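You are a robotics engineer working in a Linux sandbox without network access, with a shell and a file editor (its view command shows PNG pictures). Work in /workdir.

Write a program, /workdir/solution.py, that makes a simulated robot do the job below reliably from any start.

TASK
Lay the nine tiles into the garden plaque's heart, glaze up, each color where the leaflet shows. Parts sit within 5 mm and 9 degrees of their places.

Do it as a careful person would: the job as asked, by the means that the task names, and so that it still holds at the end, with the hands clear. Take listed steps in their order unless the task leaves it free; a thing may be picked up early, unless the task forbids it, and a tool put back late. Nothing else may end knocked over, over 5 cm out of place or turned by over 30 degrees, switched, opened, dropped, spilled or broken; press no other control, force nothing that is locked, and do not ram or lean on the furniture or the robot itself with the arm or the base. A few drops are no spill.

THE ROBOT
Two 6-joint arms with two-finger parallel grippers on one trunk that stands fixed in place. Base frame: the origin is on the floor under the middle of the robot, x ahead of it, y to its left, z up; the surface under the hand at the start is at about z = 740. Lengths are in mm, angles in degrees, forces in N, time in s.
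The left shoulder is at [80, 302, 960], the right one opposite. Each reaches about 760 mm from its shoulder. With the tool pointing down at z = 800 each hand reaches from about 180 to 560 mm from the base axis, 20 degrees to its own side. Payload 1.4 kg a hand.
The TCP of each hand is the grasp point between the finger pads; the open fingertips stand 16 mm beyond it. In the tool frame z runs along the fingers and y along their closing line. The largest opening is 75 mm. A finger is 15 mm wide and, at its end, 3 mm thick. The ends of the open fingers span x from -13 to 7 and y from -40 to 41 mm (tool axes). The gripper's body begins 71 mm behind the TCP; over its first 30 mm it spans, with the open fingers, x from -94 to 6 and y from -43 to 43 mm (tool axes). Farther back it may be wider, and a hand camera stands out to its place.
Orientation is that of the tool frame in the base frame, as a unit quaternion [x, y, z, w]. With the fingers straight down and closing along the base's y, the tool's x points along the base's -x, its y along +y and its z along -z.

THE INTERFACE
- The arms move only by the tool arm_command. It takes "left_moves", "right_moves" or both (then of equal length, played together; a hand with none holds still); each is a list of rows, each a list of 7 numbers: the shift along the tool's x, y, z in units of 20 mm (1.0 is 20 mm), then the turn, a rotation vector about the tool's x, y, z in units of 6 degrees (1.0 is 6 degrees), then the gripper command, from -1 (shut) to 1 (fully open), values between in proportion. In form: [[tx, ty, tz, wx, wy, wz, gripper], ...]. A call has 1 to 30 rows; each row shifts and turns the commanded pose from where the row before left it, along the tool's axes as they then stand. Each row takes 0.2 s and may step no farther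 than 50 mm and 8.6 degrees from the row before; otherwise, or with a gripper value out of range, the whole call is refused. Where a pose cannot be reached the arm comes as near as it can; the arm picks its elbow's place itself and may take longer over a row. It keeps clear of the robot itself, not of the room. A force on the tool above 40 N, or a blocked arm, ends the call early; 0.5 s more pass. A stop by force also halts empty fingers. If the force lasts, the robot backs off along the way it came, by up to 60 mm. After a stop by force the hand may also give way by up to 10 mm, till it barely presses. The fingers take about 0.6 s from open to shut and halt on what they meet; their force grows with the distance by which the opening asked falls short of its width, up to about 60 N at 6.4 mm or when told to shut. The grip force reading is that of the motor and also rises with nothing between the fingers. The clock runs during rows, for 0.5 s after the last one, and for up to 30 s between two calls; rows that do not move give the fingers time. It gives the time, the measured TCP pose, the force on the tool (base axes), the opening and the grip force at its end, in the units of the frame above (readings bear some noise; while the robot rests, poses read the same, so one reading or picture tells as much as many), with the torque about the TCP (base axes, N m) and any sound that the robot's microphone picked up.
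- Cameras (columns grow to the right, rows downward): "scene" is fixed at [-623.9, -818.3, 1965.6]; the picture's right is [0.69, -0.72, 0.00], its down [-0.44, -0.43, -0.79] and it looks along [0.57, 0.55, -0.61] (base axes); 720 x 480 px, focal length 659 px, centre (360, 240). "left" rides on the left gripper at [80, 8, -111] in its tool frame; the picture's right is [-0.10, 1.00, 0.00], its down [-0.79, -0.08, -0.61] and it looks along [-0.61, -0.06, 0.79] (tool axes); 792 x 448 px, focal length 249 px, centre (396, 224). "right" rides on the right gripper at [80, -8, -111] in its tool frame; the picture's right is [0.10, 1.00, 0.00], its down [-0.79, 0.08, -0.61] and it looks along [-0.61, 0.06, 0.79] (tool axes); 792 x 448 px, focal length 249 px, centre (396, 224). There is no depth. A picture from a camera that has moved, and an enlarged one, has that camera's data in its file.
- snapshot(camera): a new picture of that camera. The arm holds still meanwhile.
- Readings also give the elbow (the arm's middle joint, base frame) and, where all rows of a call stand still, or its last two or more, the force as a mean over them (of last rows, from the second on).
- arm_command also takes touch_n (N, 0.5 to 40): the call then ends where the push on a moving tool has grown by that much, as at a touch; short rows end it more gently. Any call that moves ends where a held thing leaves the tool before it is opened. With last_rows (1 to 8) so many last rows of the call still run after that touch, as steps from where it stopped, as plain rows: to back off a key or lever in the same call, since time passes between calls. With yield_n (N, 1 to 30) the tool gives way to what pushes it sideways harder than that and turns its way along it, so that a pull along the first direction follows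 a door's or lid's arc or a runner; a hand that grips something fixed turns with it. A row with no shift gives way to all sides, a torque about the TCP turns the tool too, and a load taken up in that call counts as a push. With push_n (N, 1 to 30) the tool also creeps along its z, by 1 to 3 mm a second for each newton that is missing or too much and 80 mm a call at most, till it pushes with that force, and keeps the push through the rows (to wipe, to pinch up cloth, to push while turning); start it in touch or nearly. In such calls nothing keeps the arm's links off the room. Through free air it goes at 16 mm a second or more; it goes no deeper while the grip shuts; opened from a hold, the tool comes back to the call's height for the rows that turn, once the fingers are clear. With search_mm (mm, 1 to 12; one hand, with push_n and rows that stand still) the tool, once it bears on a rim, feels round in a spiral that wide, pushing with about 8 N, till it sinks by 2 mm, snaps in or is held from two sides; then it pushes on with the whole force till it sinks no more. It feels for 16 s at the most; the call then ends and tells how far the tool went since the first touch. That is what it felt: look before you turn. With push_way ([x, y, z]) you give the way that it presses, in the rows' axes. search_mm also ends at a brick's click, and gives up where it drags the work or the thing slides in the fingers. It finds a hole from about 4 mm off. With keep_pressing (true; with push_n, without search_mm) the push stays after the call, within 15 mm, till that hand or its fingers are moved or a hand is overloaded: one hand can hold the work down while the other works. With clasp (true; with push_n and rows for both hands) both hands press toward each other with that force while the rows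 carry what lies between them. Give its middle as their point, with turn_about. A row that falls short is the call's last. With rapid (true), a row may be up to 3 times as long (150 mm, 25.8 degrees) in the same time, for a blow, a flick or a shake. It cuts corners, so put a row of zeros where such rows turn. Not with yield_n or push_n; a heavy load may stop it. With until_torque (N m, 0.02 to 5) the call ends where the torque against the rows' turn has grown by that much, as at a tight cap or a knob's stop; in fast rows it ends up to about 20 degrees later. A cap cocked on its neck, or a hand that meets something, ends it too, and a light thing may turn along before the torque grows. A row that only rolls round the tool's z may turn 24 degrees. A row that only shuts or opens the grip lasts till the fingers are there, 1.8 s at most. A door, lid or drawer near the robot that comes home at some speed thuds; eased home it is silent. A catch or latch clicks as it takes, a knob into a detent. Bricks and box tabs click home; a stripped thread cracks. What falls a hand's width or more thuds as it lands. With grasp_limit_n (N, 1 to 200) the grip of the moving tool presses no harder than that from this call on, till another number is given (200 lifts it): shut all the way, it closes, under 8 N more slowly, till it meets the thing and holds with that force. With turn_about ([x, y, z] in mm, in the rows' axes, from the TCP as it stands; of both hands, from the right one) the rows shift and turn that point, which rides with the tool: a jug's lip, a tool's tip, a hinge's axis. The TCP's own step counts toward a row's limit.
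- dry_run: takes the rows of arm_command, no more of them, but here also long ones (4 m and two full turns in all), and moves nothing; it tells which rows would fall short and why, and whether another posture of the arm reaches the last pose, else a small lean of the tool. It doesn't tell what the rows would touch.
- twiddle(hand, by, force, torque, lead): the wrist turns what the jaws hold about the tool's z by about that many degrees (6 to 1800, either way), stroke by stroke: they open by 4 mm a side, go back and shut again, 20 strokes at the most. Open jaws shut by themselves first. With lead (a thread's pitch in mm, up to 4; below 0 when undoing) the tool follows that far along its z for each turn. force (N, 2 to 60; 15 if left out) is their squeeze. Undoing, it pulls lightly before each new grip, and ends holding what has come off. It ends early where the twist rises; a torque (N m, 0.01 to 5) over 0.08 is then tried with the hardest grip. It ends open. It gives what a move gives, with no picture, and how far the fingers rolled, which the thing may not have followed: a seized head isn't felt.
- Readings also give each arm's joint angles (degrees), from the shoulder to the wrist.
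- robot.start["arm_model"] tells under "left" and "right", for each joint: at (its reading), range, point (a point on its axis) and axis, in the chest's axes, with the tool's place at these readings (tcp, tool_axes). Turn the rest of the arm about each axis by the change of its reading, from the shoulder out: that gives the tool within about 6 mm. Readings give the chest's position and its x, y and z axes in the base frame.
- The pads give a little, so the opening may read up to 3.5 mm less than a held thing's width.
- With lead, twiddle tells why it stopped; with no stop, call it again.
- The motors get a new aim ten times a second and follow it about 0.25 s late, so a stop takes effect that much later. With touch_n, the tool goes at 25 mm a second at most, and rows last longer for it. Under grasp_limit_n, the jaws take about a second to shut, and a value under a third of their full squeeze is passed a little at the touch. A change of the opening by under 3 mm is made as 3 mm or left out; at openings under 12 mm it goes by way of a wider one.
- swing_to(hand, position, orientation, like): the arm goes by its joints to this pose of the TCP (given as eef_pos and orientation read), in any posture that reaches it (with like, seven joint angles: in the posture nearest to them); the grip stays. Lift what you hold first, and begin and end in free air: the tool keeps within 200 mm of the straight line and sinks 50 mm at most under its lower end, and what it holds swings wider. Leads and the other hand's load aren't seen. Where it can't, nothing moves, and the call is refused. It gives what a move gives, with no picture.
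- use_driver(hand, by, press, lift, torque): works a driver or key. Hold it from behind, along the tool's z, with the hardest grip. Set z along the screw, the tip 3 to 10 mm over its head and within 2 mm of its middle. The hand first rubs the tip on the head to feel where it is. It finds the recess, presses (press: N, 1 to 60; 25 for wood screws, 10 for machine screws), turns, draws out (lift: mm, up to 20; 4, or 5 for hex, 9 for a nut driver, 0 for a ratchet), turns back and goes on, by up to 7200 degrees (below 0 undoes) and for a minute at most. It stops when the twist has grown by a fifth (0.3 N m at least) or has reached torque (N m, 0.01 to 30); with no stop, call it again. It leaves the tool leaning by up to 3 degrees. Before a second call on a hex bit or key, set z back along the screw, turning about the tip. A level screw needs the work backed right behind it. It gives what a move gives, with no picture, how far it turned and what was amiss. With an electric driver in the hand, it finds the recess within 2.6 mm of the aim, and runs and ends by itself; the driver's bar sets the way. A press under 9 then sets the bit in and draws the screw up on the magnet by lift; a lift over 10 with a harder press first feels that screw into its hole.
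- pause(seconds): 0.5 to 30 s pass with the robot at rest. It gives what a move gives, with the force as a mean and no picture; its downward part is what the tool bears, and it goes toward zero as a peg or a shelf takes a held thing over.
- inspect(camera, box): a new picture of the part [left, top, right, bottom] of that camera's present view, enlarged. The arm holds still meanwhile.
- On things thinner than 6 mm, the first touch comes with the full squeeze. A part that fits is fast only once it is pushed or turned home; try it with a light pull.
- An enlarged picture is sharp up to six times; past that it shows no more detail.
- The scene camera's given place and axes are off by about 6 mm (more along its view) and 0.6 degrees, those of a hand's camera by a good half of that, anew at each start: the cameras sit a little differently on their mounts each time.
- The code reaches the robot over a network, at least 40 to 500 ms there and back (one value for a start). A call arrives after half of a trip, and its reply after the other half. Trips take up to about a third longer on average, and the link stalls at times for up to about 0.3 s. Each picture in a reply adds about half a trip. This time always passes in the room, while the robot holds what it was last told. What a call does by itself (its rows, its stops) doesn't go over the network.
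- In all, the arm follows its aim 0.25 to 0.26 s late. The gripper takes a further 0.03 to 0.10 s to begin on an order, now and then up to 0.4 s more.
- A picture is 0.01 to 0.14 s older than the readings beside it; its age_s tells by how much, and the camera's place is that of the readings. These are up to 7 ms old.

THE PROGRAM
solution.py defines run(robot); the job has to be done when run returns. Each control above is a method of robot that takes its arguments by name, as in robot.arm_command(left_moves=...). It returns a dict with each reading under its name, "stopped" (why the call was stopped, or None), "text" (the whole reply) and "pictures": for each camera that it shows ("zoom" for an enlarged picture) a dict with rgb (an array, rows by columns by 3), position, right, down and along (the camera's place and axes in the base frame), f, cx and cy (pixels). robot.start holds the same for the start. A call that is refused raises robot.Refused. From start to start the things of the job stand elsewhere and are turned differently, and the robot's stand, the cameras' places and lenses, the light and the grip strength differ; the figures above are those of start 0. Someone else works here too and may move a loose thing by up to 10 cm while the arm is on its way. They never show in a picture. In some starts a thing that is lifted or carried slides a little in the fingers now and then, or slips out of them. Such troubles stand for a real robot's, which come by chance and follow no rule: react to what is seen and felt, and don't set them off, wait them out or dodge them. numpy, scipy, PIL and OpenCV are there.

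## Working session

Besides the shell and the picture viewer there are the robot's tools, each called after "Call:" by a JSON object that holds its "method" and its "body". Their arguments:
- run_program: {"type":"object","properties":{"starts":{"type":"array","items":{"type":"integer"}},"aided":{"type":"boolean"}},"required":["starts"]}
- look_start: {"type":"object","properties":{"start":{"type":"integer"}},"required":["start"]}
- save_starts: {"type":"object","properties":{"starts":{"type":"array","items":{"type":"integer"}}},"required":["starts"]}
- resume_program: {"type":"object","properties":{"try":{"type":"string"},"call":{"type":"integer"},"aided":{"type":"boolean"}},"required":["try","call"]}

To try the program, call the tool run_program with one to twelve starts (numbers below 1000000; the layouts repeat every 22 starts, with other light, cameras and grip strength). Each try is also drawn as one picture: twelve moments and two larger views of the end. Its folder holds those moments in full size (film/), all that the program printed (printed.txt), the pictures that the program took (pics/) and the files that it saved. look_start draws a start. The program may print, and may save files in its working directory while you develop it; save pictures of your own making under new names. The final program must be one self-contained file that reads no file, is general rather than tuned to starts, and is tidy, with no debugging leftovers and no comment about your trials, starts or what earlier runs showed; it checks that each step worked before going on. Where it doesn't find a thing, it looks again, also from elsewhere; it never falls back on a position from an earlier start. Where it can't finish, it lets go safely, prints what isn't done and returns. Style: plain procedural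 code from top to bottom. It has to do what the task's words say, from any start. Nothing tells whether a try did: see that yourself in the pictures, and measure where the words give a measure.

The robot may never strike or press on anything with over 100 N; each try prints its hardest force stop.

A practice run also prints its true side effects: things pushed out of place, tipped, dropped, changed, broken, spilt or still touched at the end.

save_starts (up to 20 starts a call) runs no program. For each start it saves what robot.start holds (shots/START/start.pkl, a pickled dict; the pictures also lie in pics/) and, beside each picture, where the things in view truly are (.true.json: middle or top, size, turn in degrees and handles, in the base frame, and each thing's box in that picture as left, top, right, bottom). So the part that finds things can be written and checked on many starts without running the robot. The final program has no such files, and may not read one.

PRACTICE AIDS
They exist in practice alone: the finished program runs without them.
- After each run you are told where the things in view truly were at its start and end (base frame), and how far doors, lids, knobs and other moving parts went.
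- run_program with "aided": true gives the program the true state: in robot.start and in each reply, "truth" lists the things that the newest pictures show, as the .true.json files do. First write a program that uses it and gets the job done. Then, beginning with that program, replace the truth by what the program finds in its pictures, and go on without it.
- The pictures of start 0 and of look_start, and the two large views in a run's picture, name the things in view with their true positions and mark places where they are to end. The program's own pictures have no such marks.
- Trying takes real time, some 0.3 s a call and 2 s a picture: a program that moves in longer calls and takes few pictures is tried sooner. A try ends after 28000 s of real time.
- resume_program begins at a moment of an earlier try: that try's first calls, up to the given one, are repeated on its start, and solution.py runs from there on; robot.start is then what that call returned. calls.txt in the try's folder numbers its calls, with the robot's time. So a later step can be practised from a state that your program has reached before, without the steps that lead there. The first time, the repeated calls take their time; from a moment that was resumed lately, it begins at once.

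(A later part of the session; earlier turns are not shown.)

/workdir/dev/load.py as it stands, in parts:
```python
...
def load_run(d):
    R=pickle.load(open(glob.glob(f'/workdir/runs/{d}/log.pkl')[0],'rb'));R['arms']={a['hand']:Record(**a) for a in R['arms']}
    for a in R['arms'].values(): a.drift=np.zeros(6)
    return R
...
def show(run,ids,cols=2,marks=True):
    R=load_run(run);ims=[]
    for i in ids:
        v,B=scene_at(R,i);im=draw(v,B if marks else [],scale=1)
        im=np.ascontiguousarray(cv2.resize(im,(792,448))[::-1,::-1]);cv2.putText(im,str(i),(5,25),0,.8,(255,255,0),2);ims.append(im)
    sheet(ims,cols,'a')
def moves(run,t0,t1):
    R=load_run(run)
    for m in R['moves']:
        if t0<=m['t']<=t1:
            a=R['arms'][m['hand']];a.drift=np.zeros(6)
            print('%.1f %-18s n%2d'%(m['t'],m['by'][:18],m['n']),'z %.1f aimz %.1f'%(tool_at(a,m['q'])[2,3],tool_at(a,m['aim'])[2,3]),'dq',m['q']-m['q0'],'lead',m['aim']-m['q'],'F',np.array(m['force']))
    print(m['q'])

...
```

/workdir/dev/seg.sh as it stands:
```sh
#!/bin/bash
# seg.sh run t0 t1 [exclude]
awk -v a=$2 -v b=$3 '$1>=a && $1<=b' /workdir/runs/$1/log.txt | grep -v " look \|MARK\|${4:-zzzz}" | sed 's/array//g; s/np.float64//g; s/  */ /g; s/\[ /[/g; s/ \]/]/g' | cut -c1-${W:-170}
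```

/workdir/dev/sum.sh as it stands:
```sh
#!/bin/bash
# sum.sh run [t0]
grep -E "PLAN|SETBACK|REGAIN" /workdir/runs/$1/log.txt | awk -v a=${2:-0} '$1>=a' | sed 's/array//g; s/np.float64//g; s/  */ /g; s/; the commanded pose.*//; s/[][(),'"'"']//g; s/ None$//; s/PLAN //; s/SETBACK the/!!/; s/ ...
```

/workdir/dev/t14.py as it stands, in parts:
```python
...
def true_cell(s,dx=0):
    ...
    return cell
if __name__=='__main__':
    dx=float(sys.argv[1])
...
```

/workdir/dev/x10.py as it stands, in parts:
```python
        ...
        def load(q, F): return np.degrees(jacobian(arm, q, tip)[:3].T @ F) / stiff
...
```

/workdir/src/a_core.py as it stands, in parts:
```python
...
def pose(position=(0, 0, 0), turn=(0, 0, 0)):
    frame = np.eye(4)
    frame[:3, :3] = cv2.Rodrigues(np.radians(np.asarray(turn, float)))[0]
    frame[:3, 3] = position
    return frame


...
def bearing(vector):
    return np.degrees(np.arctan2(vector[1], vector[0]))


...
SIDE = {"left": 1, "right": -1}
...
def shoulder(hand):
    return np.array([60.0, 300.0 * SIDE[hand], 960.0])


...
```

```bash
cd /workdir/dev; ./sum.sh 025_start0 | cut -c1-600; grep -n "PLAN green" ../runs/025_start0/log.txt | head -3; ./seg.sh 025_start0 150 215 | head -40; for s in 0 2 3 6 9 11 13 16 17; do python3 t14.py 0 $s; done
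```

```text
 231.7 green left 277.5 50 rough 350. 0. 0| 260.7 !! fingers did not close on the green tile| 266.7 green None| 266.7 blue left 225 32 direct| 318.6 green None| 318.6 teal left 90 8 direct| 375 green None| 375 white right 0 42 direct| 561.3 !! white did not come to rest over its place| 576.8 green None| 576.8 white left 0 21 direct| 644.1 green None| 644.1 red right 45 0 350. 0. 0| 699.1 green None| 699.1 red left 45 15 direct| 740.9 !! left arm row 7 left hand: the held thing left the tool| 747.4 green None| 755.2 green None| 755.2 red left 45 15 direct| 820.2 green None| 820.2 pink left 135 
56: 231.7 PLAN green ('left', np.float64(277.5), 50, 'rough', (array([350.,   0.]), 0)) None
76: 266.7 PLAN green None None
105: 318.6 PLAN green None None
 172.8 cal [(6, ([-0. , 0.06, -0.3 , -3.13, -0.61, -2.38]), ([-0.01, 0.78, -0.08])), (6, ([-0.44, 0.67, -0.43, -2.16, 0.2 , -0.26]), ([0.01, -0.78, 0.82]))] worst 2.13581
 172.8 spotted green 0.72 (([706.18, 414.74]), 86)
 172.8 spotted blue 1.0 (([345.27, -207.05]), 106)
 172.8 spotted teal 0.94 (([360.05, 322.22]), -10)
 172.8 spotted white 0.97 (([614.05, -193.41]), 24)
 172.8 spotted red 1.0 (([488.24, -207.62]), -89)
 172.8 spotted pink 0.95 (([426.62, 549.77]), -139)
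 172.8 spotted purple 0.88 (([519.6, -135.4]), 70)
 172.8 spotted yellow 0.79 (([620.95, 334.83]), -26)
 172.8 spotted orange 1.0 (([458.72, 384.61]), -143)
 201.1 locate green 0.84 [5.08 17.61 -0. -0. -0. 84.7] cam [-0.19 0.01 0.7] place 
 201.1 locate green 0.32 [57.43 -85.75 -0. -0. 0. -105.95] cam [-0.12 -0.15 0.01] place 
 201.1 locate green 0.39 [36.63 -11.14 -0. -0. -0. 85.58] cam [0.05 0.1 1.3] place 
 201.1 locate green 0.88 [2.46 -1.95 0. -0. 0. 0.02] cam [0.32 0.15 -1.11] place 
0 gr:L46~5.9>L15 bl:L32 te:L0 wh:R42 re:R0>L15 pi:L0 pu:R8>L21 ye:L27 or:L0>L37 16s
2 gr:R50>R8 bl:R8 te:L21>R8 wh:R15 re:R27 pi:L0>R37 pu:R0 ye:L21>R15 or:L0>R0 15s
3 gr:L0>R21 bl:R21 te:L15>R27 wh:R53~7.8>R32 re:R42 pi:L50 pu:R27 ye:L53~5.6>R27 or:L15>R42 16s
6 gr:L21>L15 bl:R32 te:L0 wh:R42 re:R0>L15 pi:L27 pu:R27 ye:L46>L27 or:L37 10s
9 gr:L15>R8 bl:R8 te:L0>R8 wh:R42 re:R27 pi:L0>R37 pu:R46 ye:L27>R0 or:L0>R0 12s
11 gr:L53>L15 bl:R32 te:L21 wh:R42 re:R8>L15 pi:L27 pu:L21 ye:L32 or:L32 10s
13 gr:L50>R8 bl:R8 te:L0>R8 wh:R21 re:R27 pi:L0>R37 pu:R27 ye:L27>R0 or:R0 14s
16 gr:L46~5.9>R8 bl:R8 te:L15>R8 wh:R15 re:R42~5.7>R27 pi:L0>R37 pu:R0 ye:R15 or:L0>R0 19s
17 gr:L46~6.2>R8 bl:R8 te:L15>R15 wh:R21 re:R8>L27 pi:L53~5.6>R37 pu:R15 ye:L0>R21 or:L0>R32 20s
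```

```bash
cd /workdir/dev; ./seg.sh 025_start0 231 268; awk '$1>=231 && $1<=268' ../runs/025_start0/log.txt | grep look; python3 - <<'E'
exec(open('load.py').read())
moves('025_start0',244,262)
R=load_run('025_start0')
ids=[i for i,e in enumerate(R['looks']) if 231<e['t']<268]
show('025_start0',ids[:4])
E
```

```text
 231.7 locate yellow 0.09 [46.7 -20.16 -0. 0. 0. -11.04] cam [0.1 0.06 0.15] place 
 231.7 locate yellow 0.87 [2.87 3.54 -0. 0. -0. -25.99] cam [0.13 0.11 0.29] place 
 231.7 locate yellow 0.13 [-25.61 21.87 -0. -0. 0. 131.69] cam [-0.04 0.01 0.32] place 
 231.7 locate yellow 0.88 [3.89 -3.51 0. -0. 0. -0.35] cam [0.02 0.04 0.33] place 
 231.7 PLAN green ('left', (277.5), 50, 'rough', (([350., 0.]), 0)) None
 241.7 locate green 0.95 [1.93 3.58 -0. 0. -0. 0.56] cam [0.14 0.15 -0.3] place 
 245.0 locate green 0.91 [-1.06 -0.01 -0. -0. 0. 0.57] cam [-0.08 0.06 0.52] place 
 251.2 down [0.76 -0.42 -0.5 0.48 -0.44 0.11] lead [-0.13 1.22 -0.29 -0.1 0.09 0.12]
 252.6 at rest [0.22 0.11 -1.05 0.72 -0.34 -0.17] lead [-0.16 -0.06 -0.2 -0.26 0. -0.11]
 256.1 closed 0.0 51.8 10.7 [-1.84 -0.91 -3.03 0.61 0.22 -0.23]
 260.7 SETBACK the fingers did not close on the green tile
 266.7 locate green 0.74 [22.97 2.15 -0. 0. 0. 94.03] cam [-0.2 0.01 0.43] place 
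 266.7 locate green 0.85 [-4.34 22.48 0. 0. 0. 92.89] cam [-0.12 -0.01 -0.24] place 
 266.7 locate green 0.67 [32.18 -62.41 -0. -0. 0. 119.45] cam [0.03 0.01 0.12] place 
 266.7 locate green 0.48 [48.37 -7.53 0. 0. 0. 10.11] cam [-0.11 0.06 0.1] place 
 266.7 PLAN green None None
 266.7 PLAN blue ('left', (225.0), 32, '', 'direct') None
 231.7 look 29 left f=248 call 86
 231.7 look 30 left f=1247 call 87
 231.7 look 31 left f=868 call 88
 231.7 look 32 left f=1239 call 89
 231.7 look 33 left f=906 call 90
 241.7 look 34 left f=790 call 93
 245.0 look 35 left f=706 call 95
 266.7 look 36 left f=248 call 107
 266.7 look 37 left f=1104 call 108
 266.7 look 38 left f=1239 call 109
 266.7 look 39 left f=1239 call 110
 266.7 look 40 left f=914 call 111
245.0 travel/reach_down  n 9 z 803.9 aimz 791.3 dq [ -0.24   5.98   4.37 -11.45   0.03   0.  ] lead [-0.2   0.97  0.52 -0.72  0.1  -0.2 ] F [ 0.4 -0.5  2.5]
247.3 trim/come_down     n 4 z 803.0 aimz 799.5 dq [-0.22 -0.15  0.4  -0.05  0.22  0.29] lead [-0.27  0.1   0.32  0.1  -0.1   0.01] F [3.8 0.5 0.1]
248.9 trim/come_down     n 4 z 800.4 aimz 799.4 dq [-0.1   0.02  0.02  0.81 -0.1   0.2 ] lead [-0.19 -0.07  0.3  -0.08 -0.   -0.04] F [ 3.   0.1 -0.7]
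251.2 hoist/come_down    n 8 z 761.7 aimz 750.3 dq [-0.03  4.27  0.59 -4.8  -0.09 -0.1 ] lead [-0.13  1.22 -0.29 -0.1   0.09  0.12] F [-1.4 -1.2  2.7]
252.6 trim/reach_down    n 4 z 762.2 aimz 764.9 dq [ 0.05  0.01 -0.1  -0.    0.09  0.4 ] lead [-0.16 -0.06 -0.2  -0.26  0.   -0.11] F [ 0.7 -0.5  0.2]
256.1 set_fingers/take   n 3 z 764.1 aimz 764.9 dq [-0.05  0.   -0.09 -0.49  0.01 -0.  ] lead [-0.1  -0.06 -0.11  0.23 -0.01 -0.11] F [-1.4  0.3  0.3]
257.6 set_fingers/let_go n 3 z 764.2 aimz 764.9 dq [-0.01 -0.01 -0.   -0.    0.   -0.  ] lead [-0.09 -0.06 -0.1   0.23 -0.01 -0.11] F [-1.5 -0.6 -0.2]
260.7 hoist/rise         n12 z 862.1 aimz 875.9 dq [  0.03 -11.13   0.08   9.39  -0.01   0.  ] lead [-0.12 -1.13 -0.18  0.09 -0.   -0.11] F [11.7  1.5 -1.3]
[35.97 42.01 83.59 11.19 83.21 -8.2 ]
```

View /workdir/tmp/a.png

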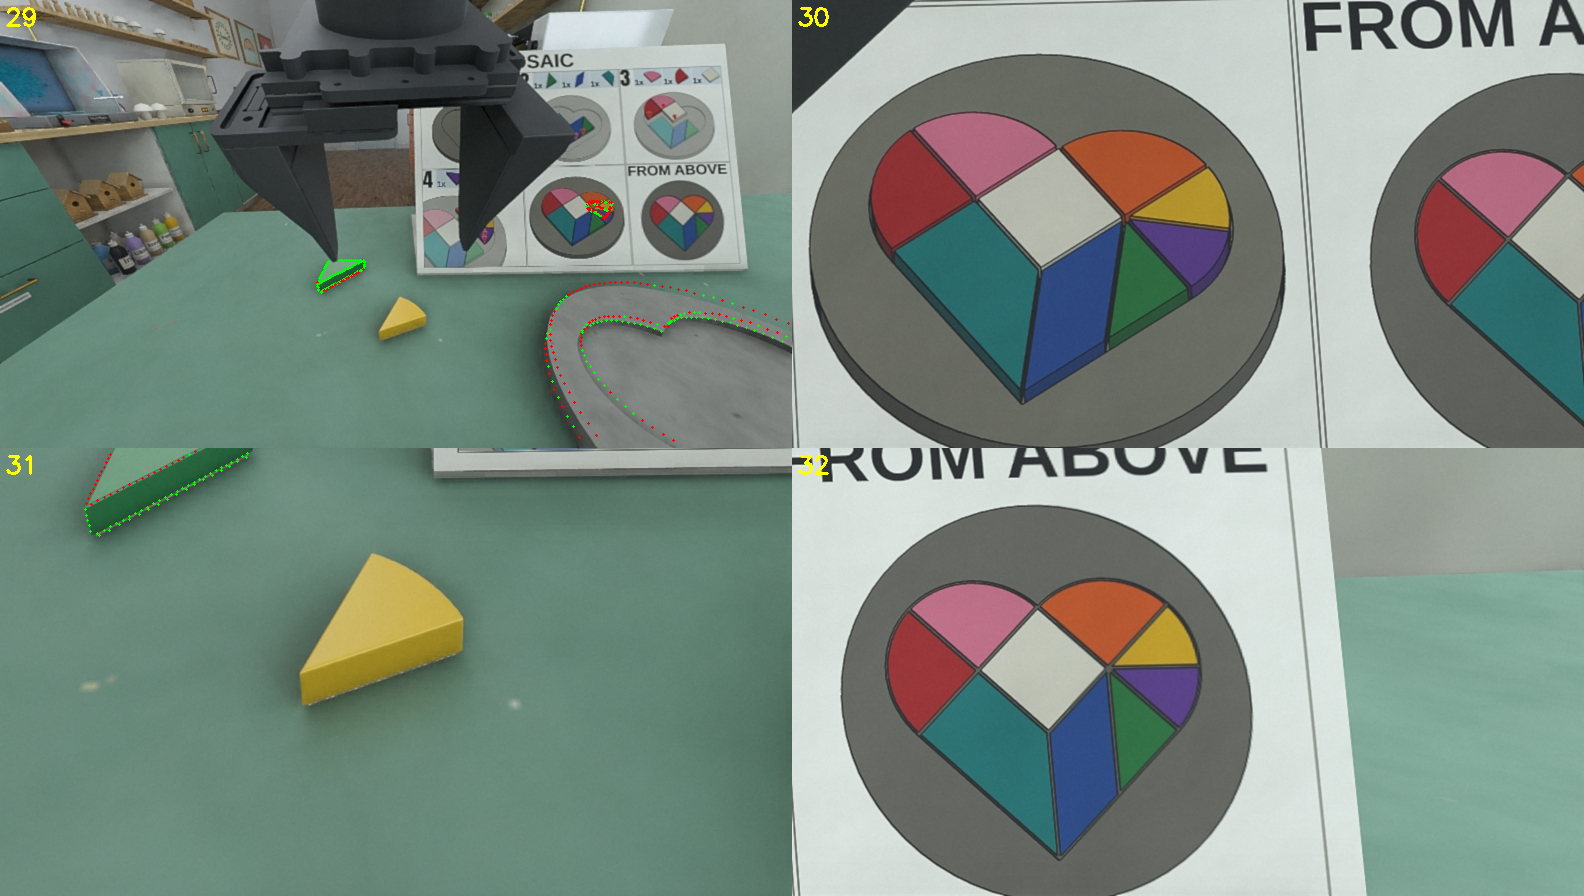

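```bash
cd /workdir/dev; ./sum.sh 025_start3; echo; grep -h -A12 "rough" ../runs/025_start*/log.txt | grep "rough\|closed" | sed 's/array//g; s/np.float64//g; s/  */ /g' | cut -c1-130; grep "spotted\|cal " ../runs/025_start3/log.txt | cut -c1-200; cat x10.py | head -70
```

```text
 244.8 green left 45 0 375. 0. 0| 285.2 green right 45 15 direct| 396.8 blue right 45 15 direct| 455.7 teal left 270 21 375. 0. 0| 488.9 !! left arm row 7 left hand: the held thing left the tool| 499.3 teal left 270 21 375. 0. 0| 535.5 teal right 90 21 direct| 561.2 !! teal is not where it was seen| 573 teal right 90 21 direct| 646.6 white right 7.5 53 rough 375. 0. 0| 697.4 white right 0 32 direct| 817 red right 45 37 direct| 936.4 pink left 135 0 375. 0. -150| 987.5 pink right 112.5 46 direct|1072.5 purple right 315 0 direct|1305.8 yellow None|1305.8 orange left 315 21 375. 0. 0|1357.1 yellow None|1357.1 orange right 112.5 37 direct|1433.6 yellow None|1442.8 yellow None|1466.5 yellow None|1489.2 yellow None

 231.7 PLAN green ('left', (277.5), 50, 'rough', (([350., 0.]), 0)) None
 256.1 closed 0.0 51.8 10.7 [-1.84 -0.91 -3.03 0.61 0.22 -0.23]
 646.6 PLAN white ('right', (7.5), 53, 'rough', (([375., 0.]), 0)) None
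 679.7 closed 51.1 53.4 40.6 [ 0.85 -0.89 0.67 -0.43 -0.55 -0.16]
 176.4 cal [(6, array([ 2.85,  0.62, -1.21, -2.92,  0.7 ,  1.74]), array([-0.11,  0.64, -0.02])), (6, array([-2.39,  0.55, -0.2 ,  3.22,  1.86, -1.9 ]), array([ 0.11, -0.64, -1.98]))] worst 1.79353949
 176.4 spotted green 0.84 (array([323.64, 160.23]), -88)
 176.4 spotted blue 0.94 (array([ 334.06, -159.32]), -75)
 176.4 spotted teal 0.98 (array([562.4 , 133.82]), 86)
 176.4 spotted white 0.86 (array([ 739.66, -411.29]), -124)
 176.4 spotted red 0.93 (array([ 531.44, -408.49]), 0)
 176.4 spotted pink 1.0 (array([467.37, 331.55]), -44)
 176.4 spotted purple 0.91 (array([ 505.11, -301.51]), 87)
 176.4 spotted yellow 0.73 (array([766.78, 163.51]), -126)
 176.4 spotted orange 0.95 (array([580.48, 300.98]), 64)
def try_drag(cell, tile, variant, width):
    heights, ways = relief(cell, tile, 6), []
    middle = apply(tile.pose, THICK / 2 * UP)
    nearest = min(cell.arms, key=lambda arm: np.linalg.norm(shoulder(arm.hand) - middle))
    inward = bearing(shoulder(nearest.hand) - middle)
    for turn in range(-60, 61, 15):
        for length in (40, 60):
            step = length * direction(inward + turn)
            swept = np.vstack([surroundings(tile, shifted(tile.pose, t * step), 2) for t in np.linspace(0.3, 1, 8)])
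            if clearance(heights, swept + UP) > 0:
                for pull in (0, 0.2, 0.4):
                    touch = middle + pull * tile.radius * direction(inward + turn)
                    for way in fingertip_ways(cell, touch, touch + step, heights, lambda arm: [inward + 180] * (arm is nearest), range(12, 53, 4)):
                        ways.append((way.cost + 4 * pull - length * np.cos(np.radians(turn)) / 20, way, step, pull))
    if not ways: log('no ways'); return
    _, way, step, pull = min(ways, key=lambda item: item[0])
    arm, planned, tip = way.arm, tile.pose, pose(CORNER)
    log('DRAG', tile.name, variant, width, 'lean %.0f' % np.degrees(np.arccos(-way.start[2, 2])), 'r %.0f' % np.hypot(*(middle - shoulder(arm.hand))[:2]), 'pull', pull, step)
    arm.grip = 1.0
    approach(cell, arm, tile, way.start)
    start = shifted(way.start, (tile.pose - planned)[:3, 3]); p0 = tile.pose
    def rep(w): log('  ', w, 'tip', between(start @ tip, tool_of(arm) @ tip), 'lead', (arm.aim - arm.q).round(1), DEV.reply[arm.hand + '_ft_force'])
    arm.grip = width / 37.5 - 1
    travel(cell, arm, shifted(start, HOVER * UP))
    come_down(cell, arm, shifted(start, 5 * UP) @ tip, tip)
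    trim(cell, arm, shifted(start, 5 * UP) @ tip, tip, 1.5, 3)
    rep('above'); look(cell, arm, surroundings(tile, tile.pose, 30))
    if variant == 'push':
        tool = tool_of(arm); down = (-tool[2, :3]).tolist()
        r = cell.robot.arm_command(**{arm.hand + '_moves': [[0, 0, 0, 0, 0, 0, arm.grip]] * 10}, push_n=3, push_way=down); take_readings(arm, r)
        rep('pressed'); look(cell, arm, surroundings(tile, tile.pose, 30))
        s = (tool[:3, :3].T @ step / 20 / 14).tolist()
        r = cell.robot.arm_command(**{arm.hand + '_moves': [[*s, 0, 0, 0, arm.grip]] * 14}, push_n=3, push_way=down); take_readings(arm, r)
        rep('dragged'); look(cell, arm, surroundings(tile, shifted(tile.pose, step), 30))
        arm.aim = arm.q
    else:
        N = variant
        stiff = np.array([1400, 1400, 1400, 175, 175, 175.])
        def load(q, F): return np.degrees(jacobian(arm, q, tip)[:3].T @ F) / stiff
        q0 = arm.q; here = tool_of(arm)
        q1 = joints_at(arm, shifted(here, (start[2, 3] - here[2, 3]) * UP))
        press = q1 + sag(arm) + load(q1, -N * UP) + (0, 0.95, 0, 0, 0, 0)
        send(cell, arm, [within_limits(arm.aim + (press - arm.aim) * t) for t in eased(5)])
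        rep('pressed'); look(cell, arm, surroundings(tile, tile.pose, 30))
        here = tool_of(arm); F = N * (0.6 * step / np.linalg.norm(step) - UP)
        qs = [joints_at(arm, shifted(here, t * step)) for t in eased(14)]
        fr = np.sign(qs[-1] - qs[0]) * (0.3, 0.5, 0.9, 0.35, 0, 0)
        send(cell, arm, [within_limits(q + sag(arm) + load(q, F) + fr) for q in qs])
        rep('dragged'); look(cell, arm, surroundings(tile, shifted(tile.pose, step), 30))
    rise(cell, arm, SAFE)
    find_again(cell, tile)
    log('RESULT', between(p0, tile.pose)[[0, 1, 5]], 'of', step)
def run(robot):
    cell = new_cell(robot)
    try:
        for arm in cell.arms:
            calibrate(cell, arm); survey(cell, arm)
        log('spotted', np.array(spot_tiles(cell)))
        far = sorted(cell.tiles, key=lambda t: -min(np.linalg.norm(shoulder(h) - t.pose[:3, 3]) for h in SIDE))
        k = 0
        for tile in far[:2]:
            for variant, width in (('push', 0), (4, 0), (4, 12), ('push', 12))[::1 - 2 * k]:
                try:
                    try_drag(cell, tile, variant, width)
                except Setback as e:
                    log('SETBACK', e); tile.lost = True; find_again(cell, tile)
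            k = 1
    except Exception:
        log(traceback.format_exc()); print('EXC')
    dump(cell)
```

```bash
cd /workdir/dev; python3 - <<'E'
exec(open('t14.py').read().split("if __name__")[0])
R=load_run('025_start3');c=true_cell(3)
for t in c.tiles:
    p=R['marks'][min(R['marks'])]['tiles'][c.tiles.index(t)].pose
    h=min(SIDE,key=lambda h:np.hypot(*(t.pose[:3,3]-shoulder(h))[:2]))
    f=lambda p:(round(np.hypot(*(p[:3,3]-shoulder(h))[:2])),round(bearing(p[:3,3]-shoulder(h)),1))
    print(t.name,h,t.pose[:2,3],p[:2,3],f(t.pose),f(p))
print(R['poses']['plaque'][:3,3],bearing(R['poses']['plaque'][:3,0]))
E
./seg.sh 025_start3 646 700 | head -20
```

```text
green left [313.18 175.  ] [325.14 160.77] (282, np.float64(-26.3)) (299, np.float64(-27.7))
blue right [ 337. -144.] [ 334.06 -159.32] (318, np.float64(29.4)) (308, np.float64(27.2))
teal left [550.39 158.33] [562.4  133.82] (510, np.float64(-16.1)) (529, np.float64(-18.3))
white right [ 760. -371.] [ 744.78 -411.26] (704, np.float64(-5.8)) (694, np.float64(-9.2))
red right [ 549.2  -377.92] [ 531.44 -408.49] (495, np.float64(-9.0)) (484, np.float64(-13.0))
pink left [449.27 346.6 ] [467.37 331.55] (392, np.float64(6.8)) (409, np.float64(4.4))
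purple right [ 516.88 -273.42] [ 505.11 -301.51] (458, np.float64(3.3)) (445, np.float64(-0.2))
yellow left [753.77 198.92] [768.62 163.37] (701, np.float64(-8.3)) (722, np.float64(-10.9))
orange left [562.06 323.64] [580.48 300.98] (503, np.float64(2.7)) (520, np.float64(0.1))
[566.96 -77.03 740.  ] -47.696421221710985
 646.6 plaque 0.94 [-0.56 -0.41 -0.79 -0.01 0.02 -0.1] drift [1.99 -1.26 0.21]
 646.6 propped? flat 0.98 tilted 0.97 raised 0.6 [0.1 0.17 -0.29 0.33 -0.18 -0.09]
 646.6 locate teal 0.98 [-0.1 -0.17 0. 0. -0. 0.16] cam [-0. -0. -0.] place [0.9 0.28 0. -0.04]
 646.6 PLAN white ('right', (7.5), 53, 'rough', (([375., 0.]), 0)) None
 658.4 locate white 1.0 [3.57 -4.23 0. -0. 0. -0.21] cam [-0.44 0.08 0.48] place 
 662.0 locate white 1.0 [-1.63 1.41 -0. -0. -0. -0.13] cam [-0.17 0. 1.31] place 
 669.8 down [-6.74 2.71 -19.14 -0.54 2.02 0.43] lead [0.04 2.45 -1.39 0.98 -0.2 -0.27]
 677.7 at rest [0.56 -0.18 -0.05 -0.48 -0.49 -0.03] lead [0.17 -0.2 -0.58 0.42 -0.2 -0.17]
 679.7 closed 51.1 53.4 40.6 [0.85 -0.89 0.67 -0.43 -0.55 -0.16]
 691.4 set down [-1.33 -2.22 -0.53 -0.06 -0.6 -0.04]
 697.4 locate white 1.0 [4.97 2.13 0. 0. 0. 7.65] cam [0.01 0.12 -1.34] place 
 697.4 PLAN white ('right', (0.0), 32, '', 'direct') None
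```

```bash
cd /workdir/dev; for d in ../runs/02[0-5]_start*; do grep -H " cal " $d/log.txt | sed 's/array//g; s/  */ /g; s/..\/runs\///; s/.log.txt: [0-9.]* cal//; s/[][(),]//g; s/\([0-9]\.[0-9][0-9]\)[0-9]*/\1/g'; done; python3 - <<'E'
import json
for s in (0,3,25,47,69,91):
    print(s,json.load(open(f'/workdir/shots/{s}/pics/000_scene.json')) if __import__('os').path.exists(f'/workdir/shots/{s}/pics/000_scene.json') else '')
E
```

```text
021_start0 6 -0.05 0.14 -0.5  -2.99 -0.59 -2.37 -0.01 0.23 -0.26 6 -0.48 0.55 -0.22 -2.26 0.22 -0.26  0.01 -0.23 0.78 worst 1.66 530.89 97.74 740.  -45.39
021_start1 6  0.73 -0.1  0.7  -0.93 -0.92 -0.33 -0.06 0.65 0.84 6 -1.78 0.14 0.64 2.34 -1.02 -3.18  0.06 -0.65 -1.01 worst 1.85 511.38 -9.56 740.  -46.05
021_start10 6  0.13 1.5  -1.69 5.44 4.26 -2.08  0.01 0.56 -2.21 6  1.03 -0.27 0.79 -0.44 -0.41 -2.56 -0.01 -0.56 0.21 worst 6.16 510.29 -92.14 740.  -43.53
021_start12 6 -3.18 0.31 0.16 0.62 -0.29 0.11 0.11 0.42 0.35 6  1.82 0.68 -1.41 -4.97 -1.86 -3.81 -0.11 -0.42 -0.63 worst 2.91 529.39 23.51 740.  -42.18
021_start19 6  0.38 0.85 -0.84 -1.65 -0.29 2.64 -0.04 1.47 0.15 6 -1.17 0.2  -0.31 -0.67 -0.36 3.77  0.04 -1.47 0.65 worst 1.60  523.46 -106.73 740.  -45.61
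021_start3 6  3.  0.68 -1.26 -2.9  0.7  1.75 -0.12 0.84 0.08 6 -2.46 0.35 0.07 3.14 1.86 -1.86  0.12 -0.84 -2.08 worst 2.23 566.28 -78.49 740.  -47.80
023_start1 6  0.76 -0.1  0.7  -0.93 -0.94 -0.38 -0.06 0.65 0.88 6 -1.79 0.07 0.79 2.22 -0.99 -3.09  0.06 -0.65 -0.84 worst 1.76 511.39 -9.66 740.  -46.14
023_start19 6  0.38 0.78 -0.71 -1.73 -0.26 2.66 -0.04 1.4  0.27 6 -1.17 0.2  -0.28 -0.7  -0.4  3.73  0.04 -1.4  0.71 worst 1.71  523.46 -106.61 740.  -45.59
024_start0 6 -0.05 0.05 -0.26 -3.17 -0.58 -2.29 -0.01 0.24 0.19 6 -0.44 0.53 -0.21 -2.25 0.26 -0.24  0.01 -0.24 0.67 worst 1.76 530.57 98.03 740.  -45.31
024_start3 6  2.81 0.6  -1.17 -2.95 0.73 1.83 -0.11 0.43 0.05 6 -2.42 0.57 -0.3  3.27 1.79 -2.05  0.11 -0.43 -2.3  worst 1.71 567.3 -76.67 740.  -47.54
025_start0 6 -0.  0.06 -0.3  -3.13 -0.61 -2.38 -0.01 0.78 -0.08 6 -0.44 0.67 -0.43 -2.16 0.2  -0.26  0.01 -0.78 0.82 worst 2.13 530.41 97.98 740.  -45.44
025_start10 6  0.2  1.63 -1.53 5.22 4.27 -1.98  0.01 0.86 -0.48 6  1.02 -0.26 0.79 -0.43 -0.44 -2.63 -0.01 -0.86 0.32 worst 3.69 510.3 -92.42 740.  -43.47
025_start12 6 -3.16 0.29 0.16 0.65 -0.29 0.08 0.12 0.52 0.3  6  1.8  0.7  -1.77 -4.6  -1.88 -3.78 -0.12 -0.52 -1.75 worst 4.94 529.29 23.66 740.  -42.22
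025_start19 6  0.38 0.78 -0.68 -1.76 -0.29 2.68 -0.04 1.36 0.35 6 -1.15 0.15 -0.23 -0.71 -0.39 3.72  0.04 -1.36 0.6  worst 1.77  523.33 -106.66 740.  -45.53
025_start3 6  2.85 0.62 -1.21 -2.92 0.7  1.74 -0.11 0.64 -0.02 6 -2.39 0.55 -0.2  3.22 1.86 -1.9   0.11 -0.64 -1.98 worst 1.79 566.96 -77.03 740.  -47.69
025_start5 6 -1.39 0.38 -0.21 2.71 0.08 -2.45  0.07 -0.23 -1.02 6  0.77 0.95 -0.66 -2.42 -1.29 -1.98 -0.07 0.23 -1.97 worst 5.06 513.19 61.37 740.  -43.59
0 {'position': [-623.9, -818.3, 1965.6], 'right': [0.6946, -0.7194, 0.0], 'down': [-0.4422, -0.427, -0.7887], 'along': [0.5674, 0.5479, -0.6147], 'f': 659.4, 'cx': 360.0, 'cy': 240.0, 'age_s': 0.079}
3 {'position': [215.3, -641.0, 1623.9], 'right': [0.9377, -0.3475, 0.0], 'down': [-0.2745, -0.7407, -0.6132], 'along': [0.2131, 0.575, -0.7899], 'f': 464.3, 'cx': 360.0, 'cy': 240.0, 'age_s': 0.087}
25 {'position': [66.4, 930.8, 1855.8], 'right': [-0.9003, -0.4354, 0.0], 'down': [-0.3072, 0.6353, -0.7085], 'along': [0.3085, -0.6378, -0.7057], 'f': 659.4, 'cx': 360.0, 'cy': 240.0, 'age_s': 0.045}
47 {'position': [274.4, 526.7, 1696.2], 'right': [-0.912, -0.4101, 0.0], 'down': [-0.3391, 0.7541, -0.5625], 'along': [0.2307, -0.513, -0.8268], 'f': 496.8, 'cx': 360.0, 'cy': 240.0, 'age_s': 0.09}
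69 {'position': [-248.3, -839.2, 2277.9], 'right': [0.7631, -0.6463, 0.0], 'down': [-0.5077, -0.5995, -0.6188], 'along': [0.3999, 0.4722, -0.7856], 'f': 659.4, 'cx': 360.0, 'cy': 240.0, 'age_s': 0.105}
91 {'position': [258.1, -791.5, 1461.6], 'right': [0.9424, -0.3345, 0.0], 'down': [-0.2145, -0.6043, -0.7674], 'along': [0.2567, 0.7232, -0.6412], 'f': 615.5, 'cx': 360.0, 'cy': 240.0, 'age_s': 0.09}
```

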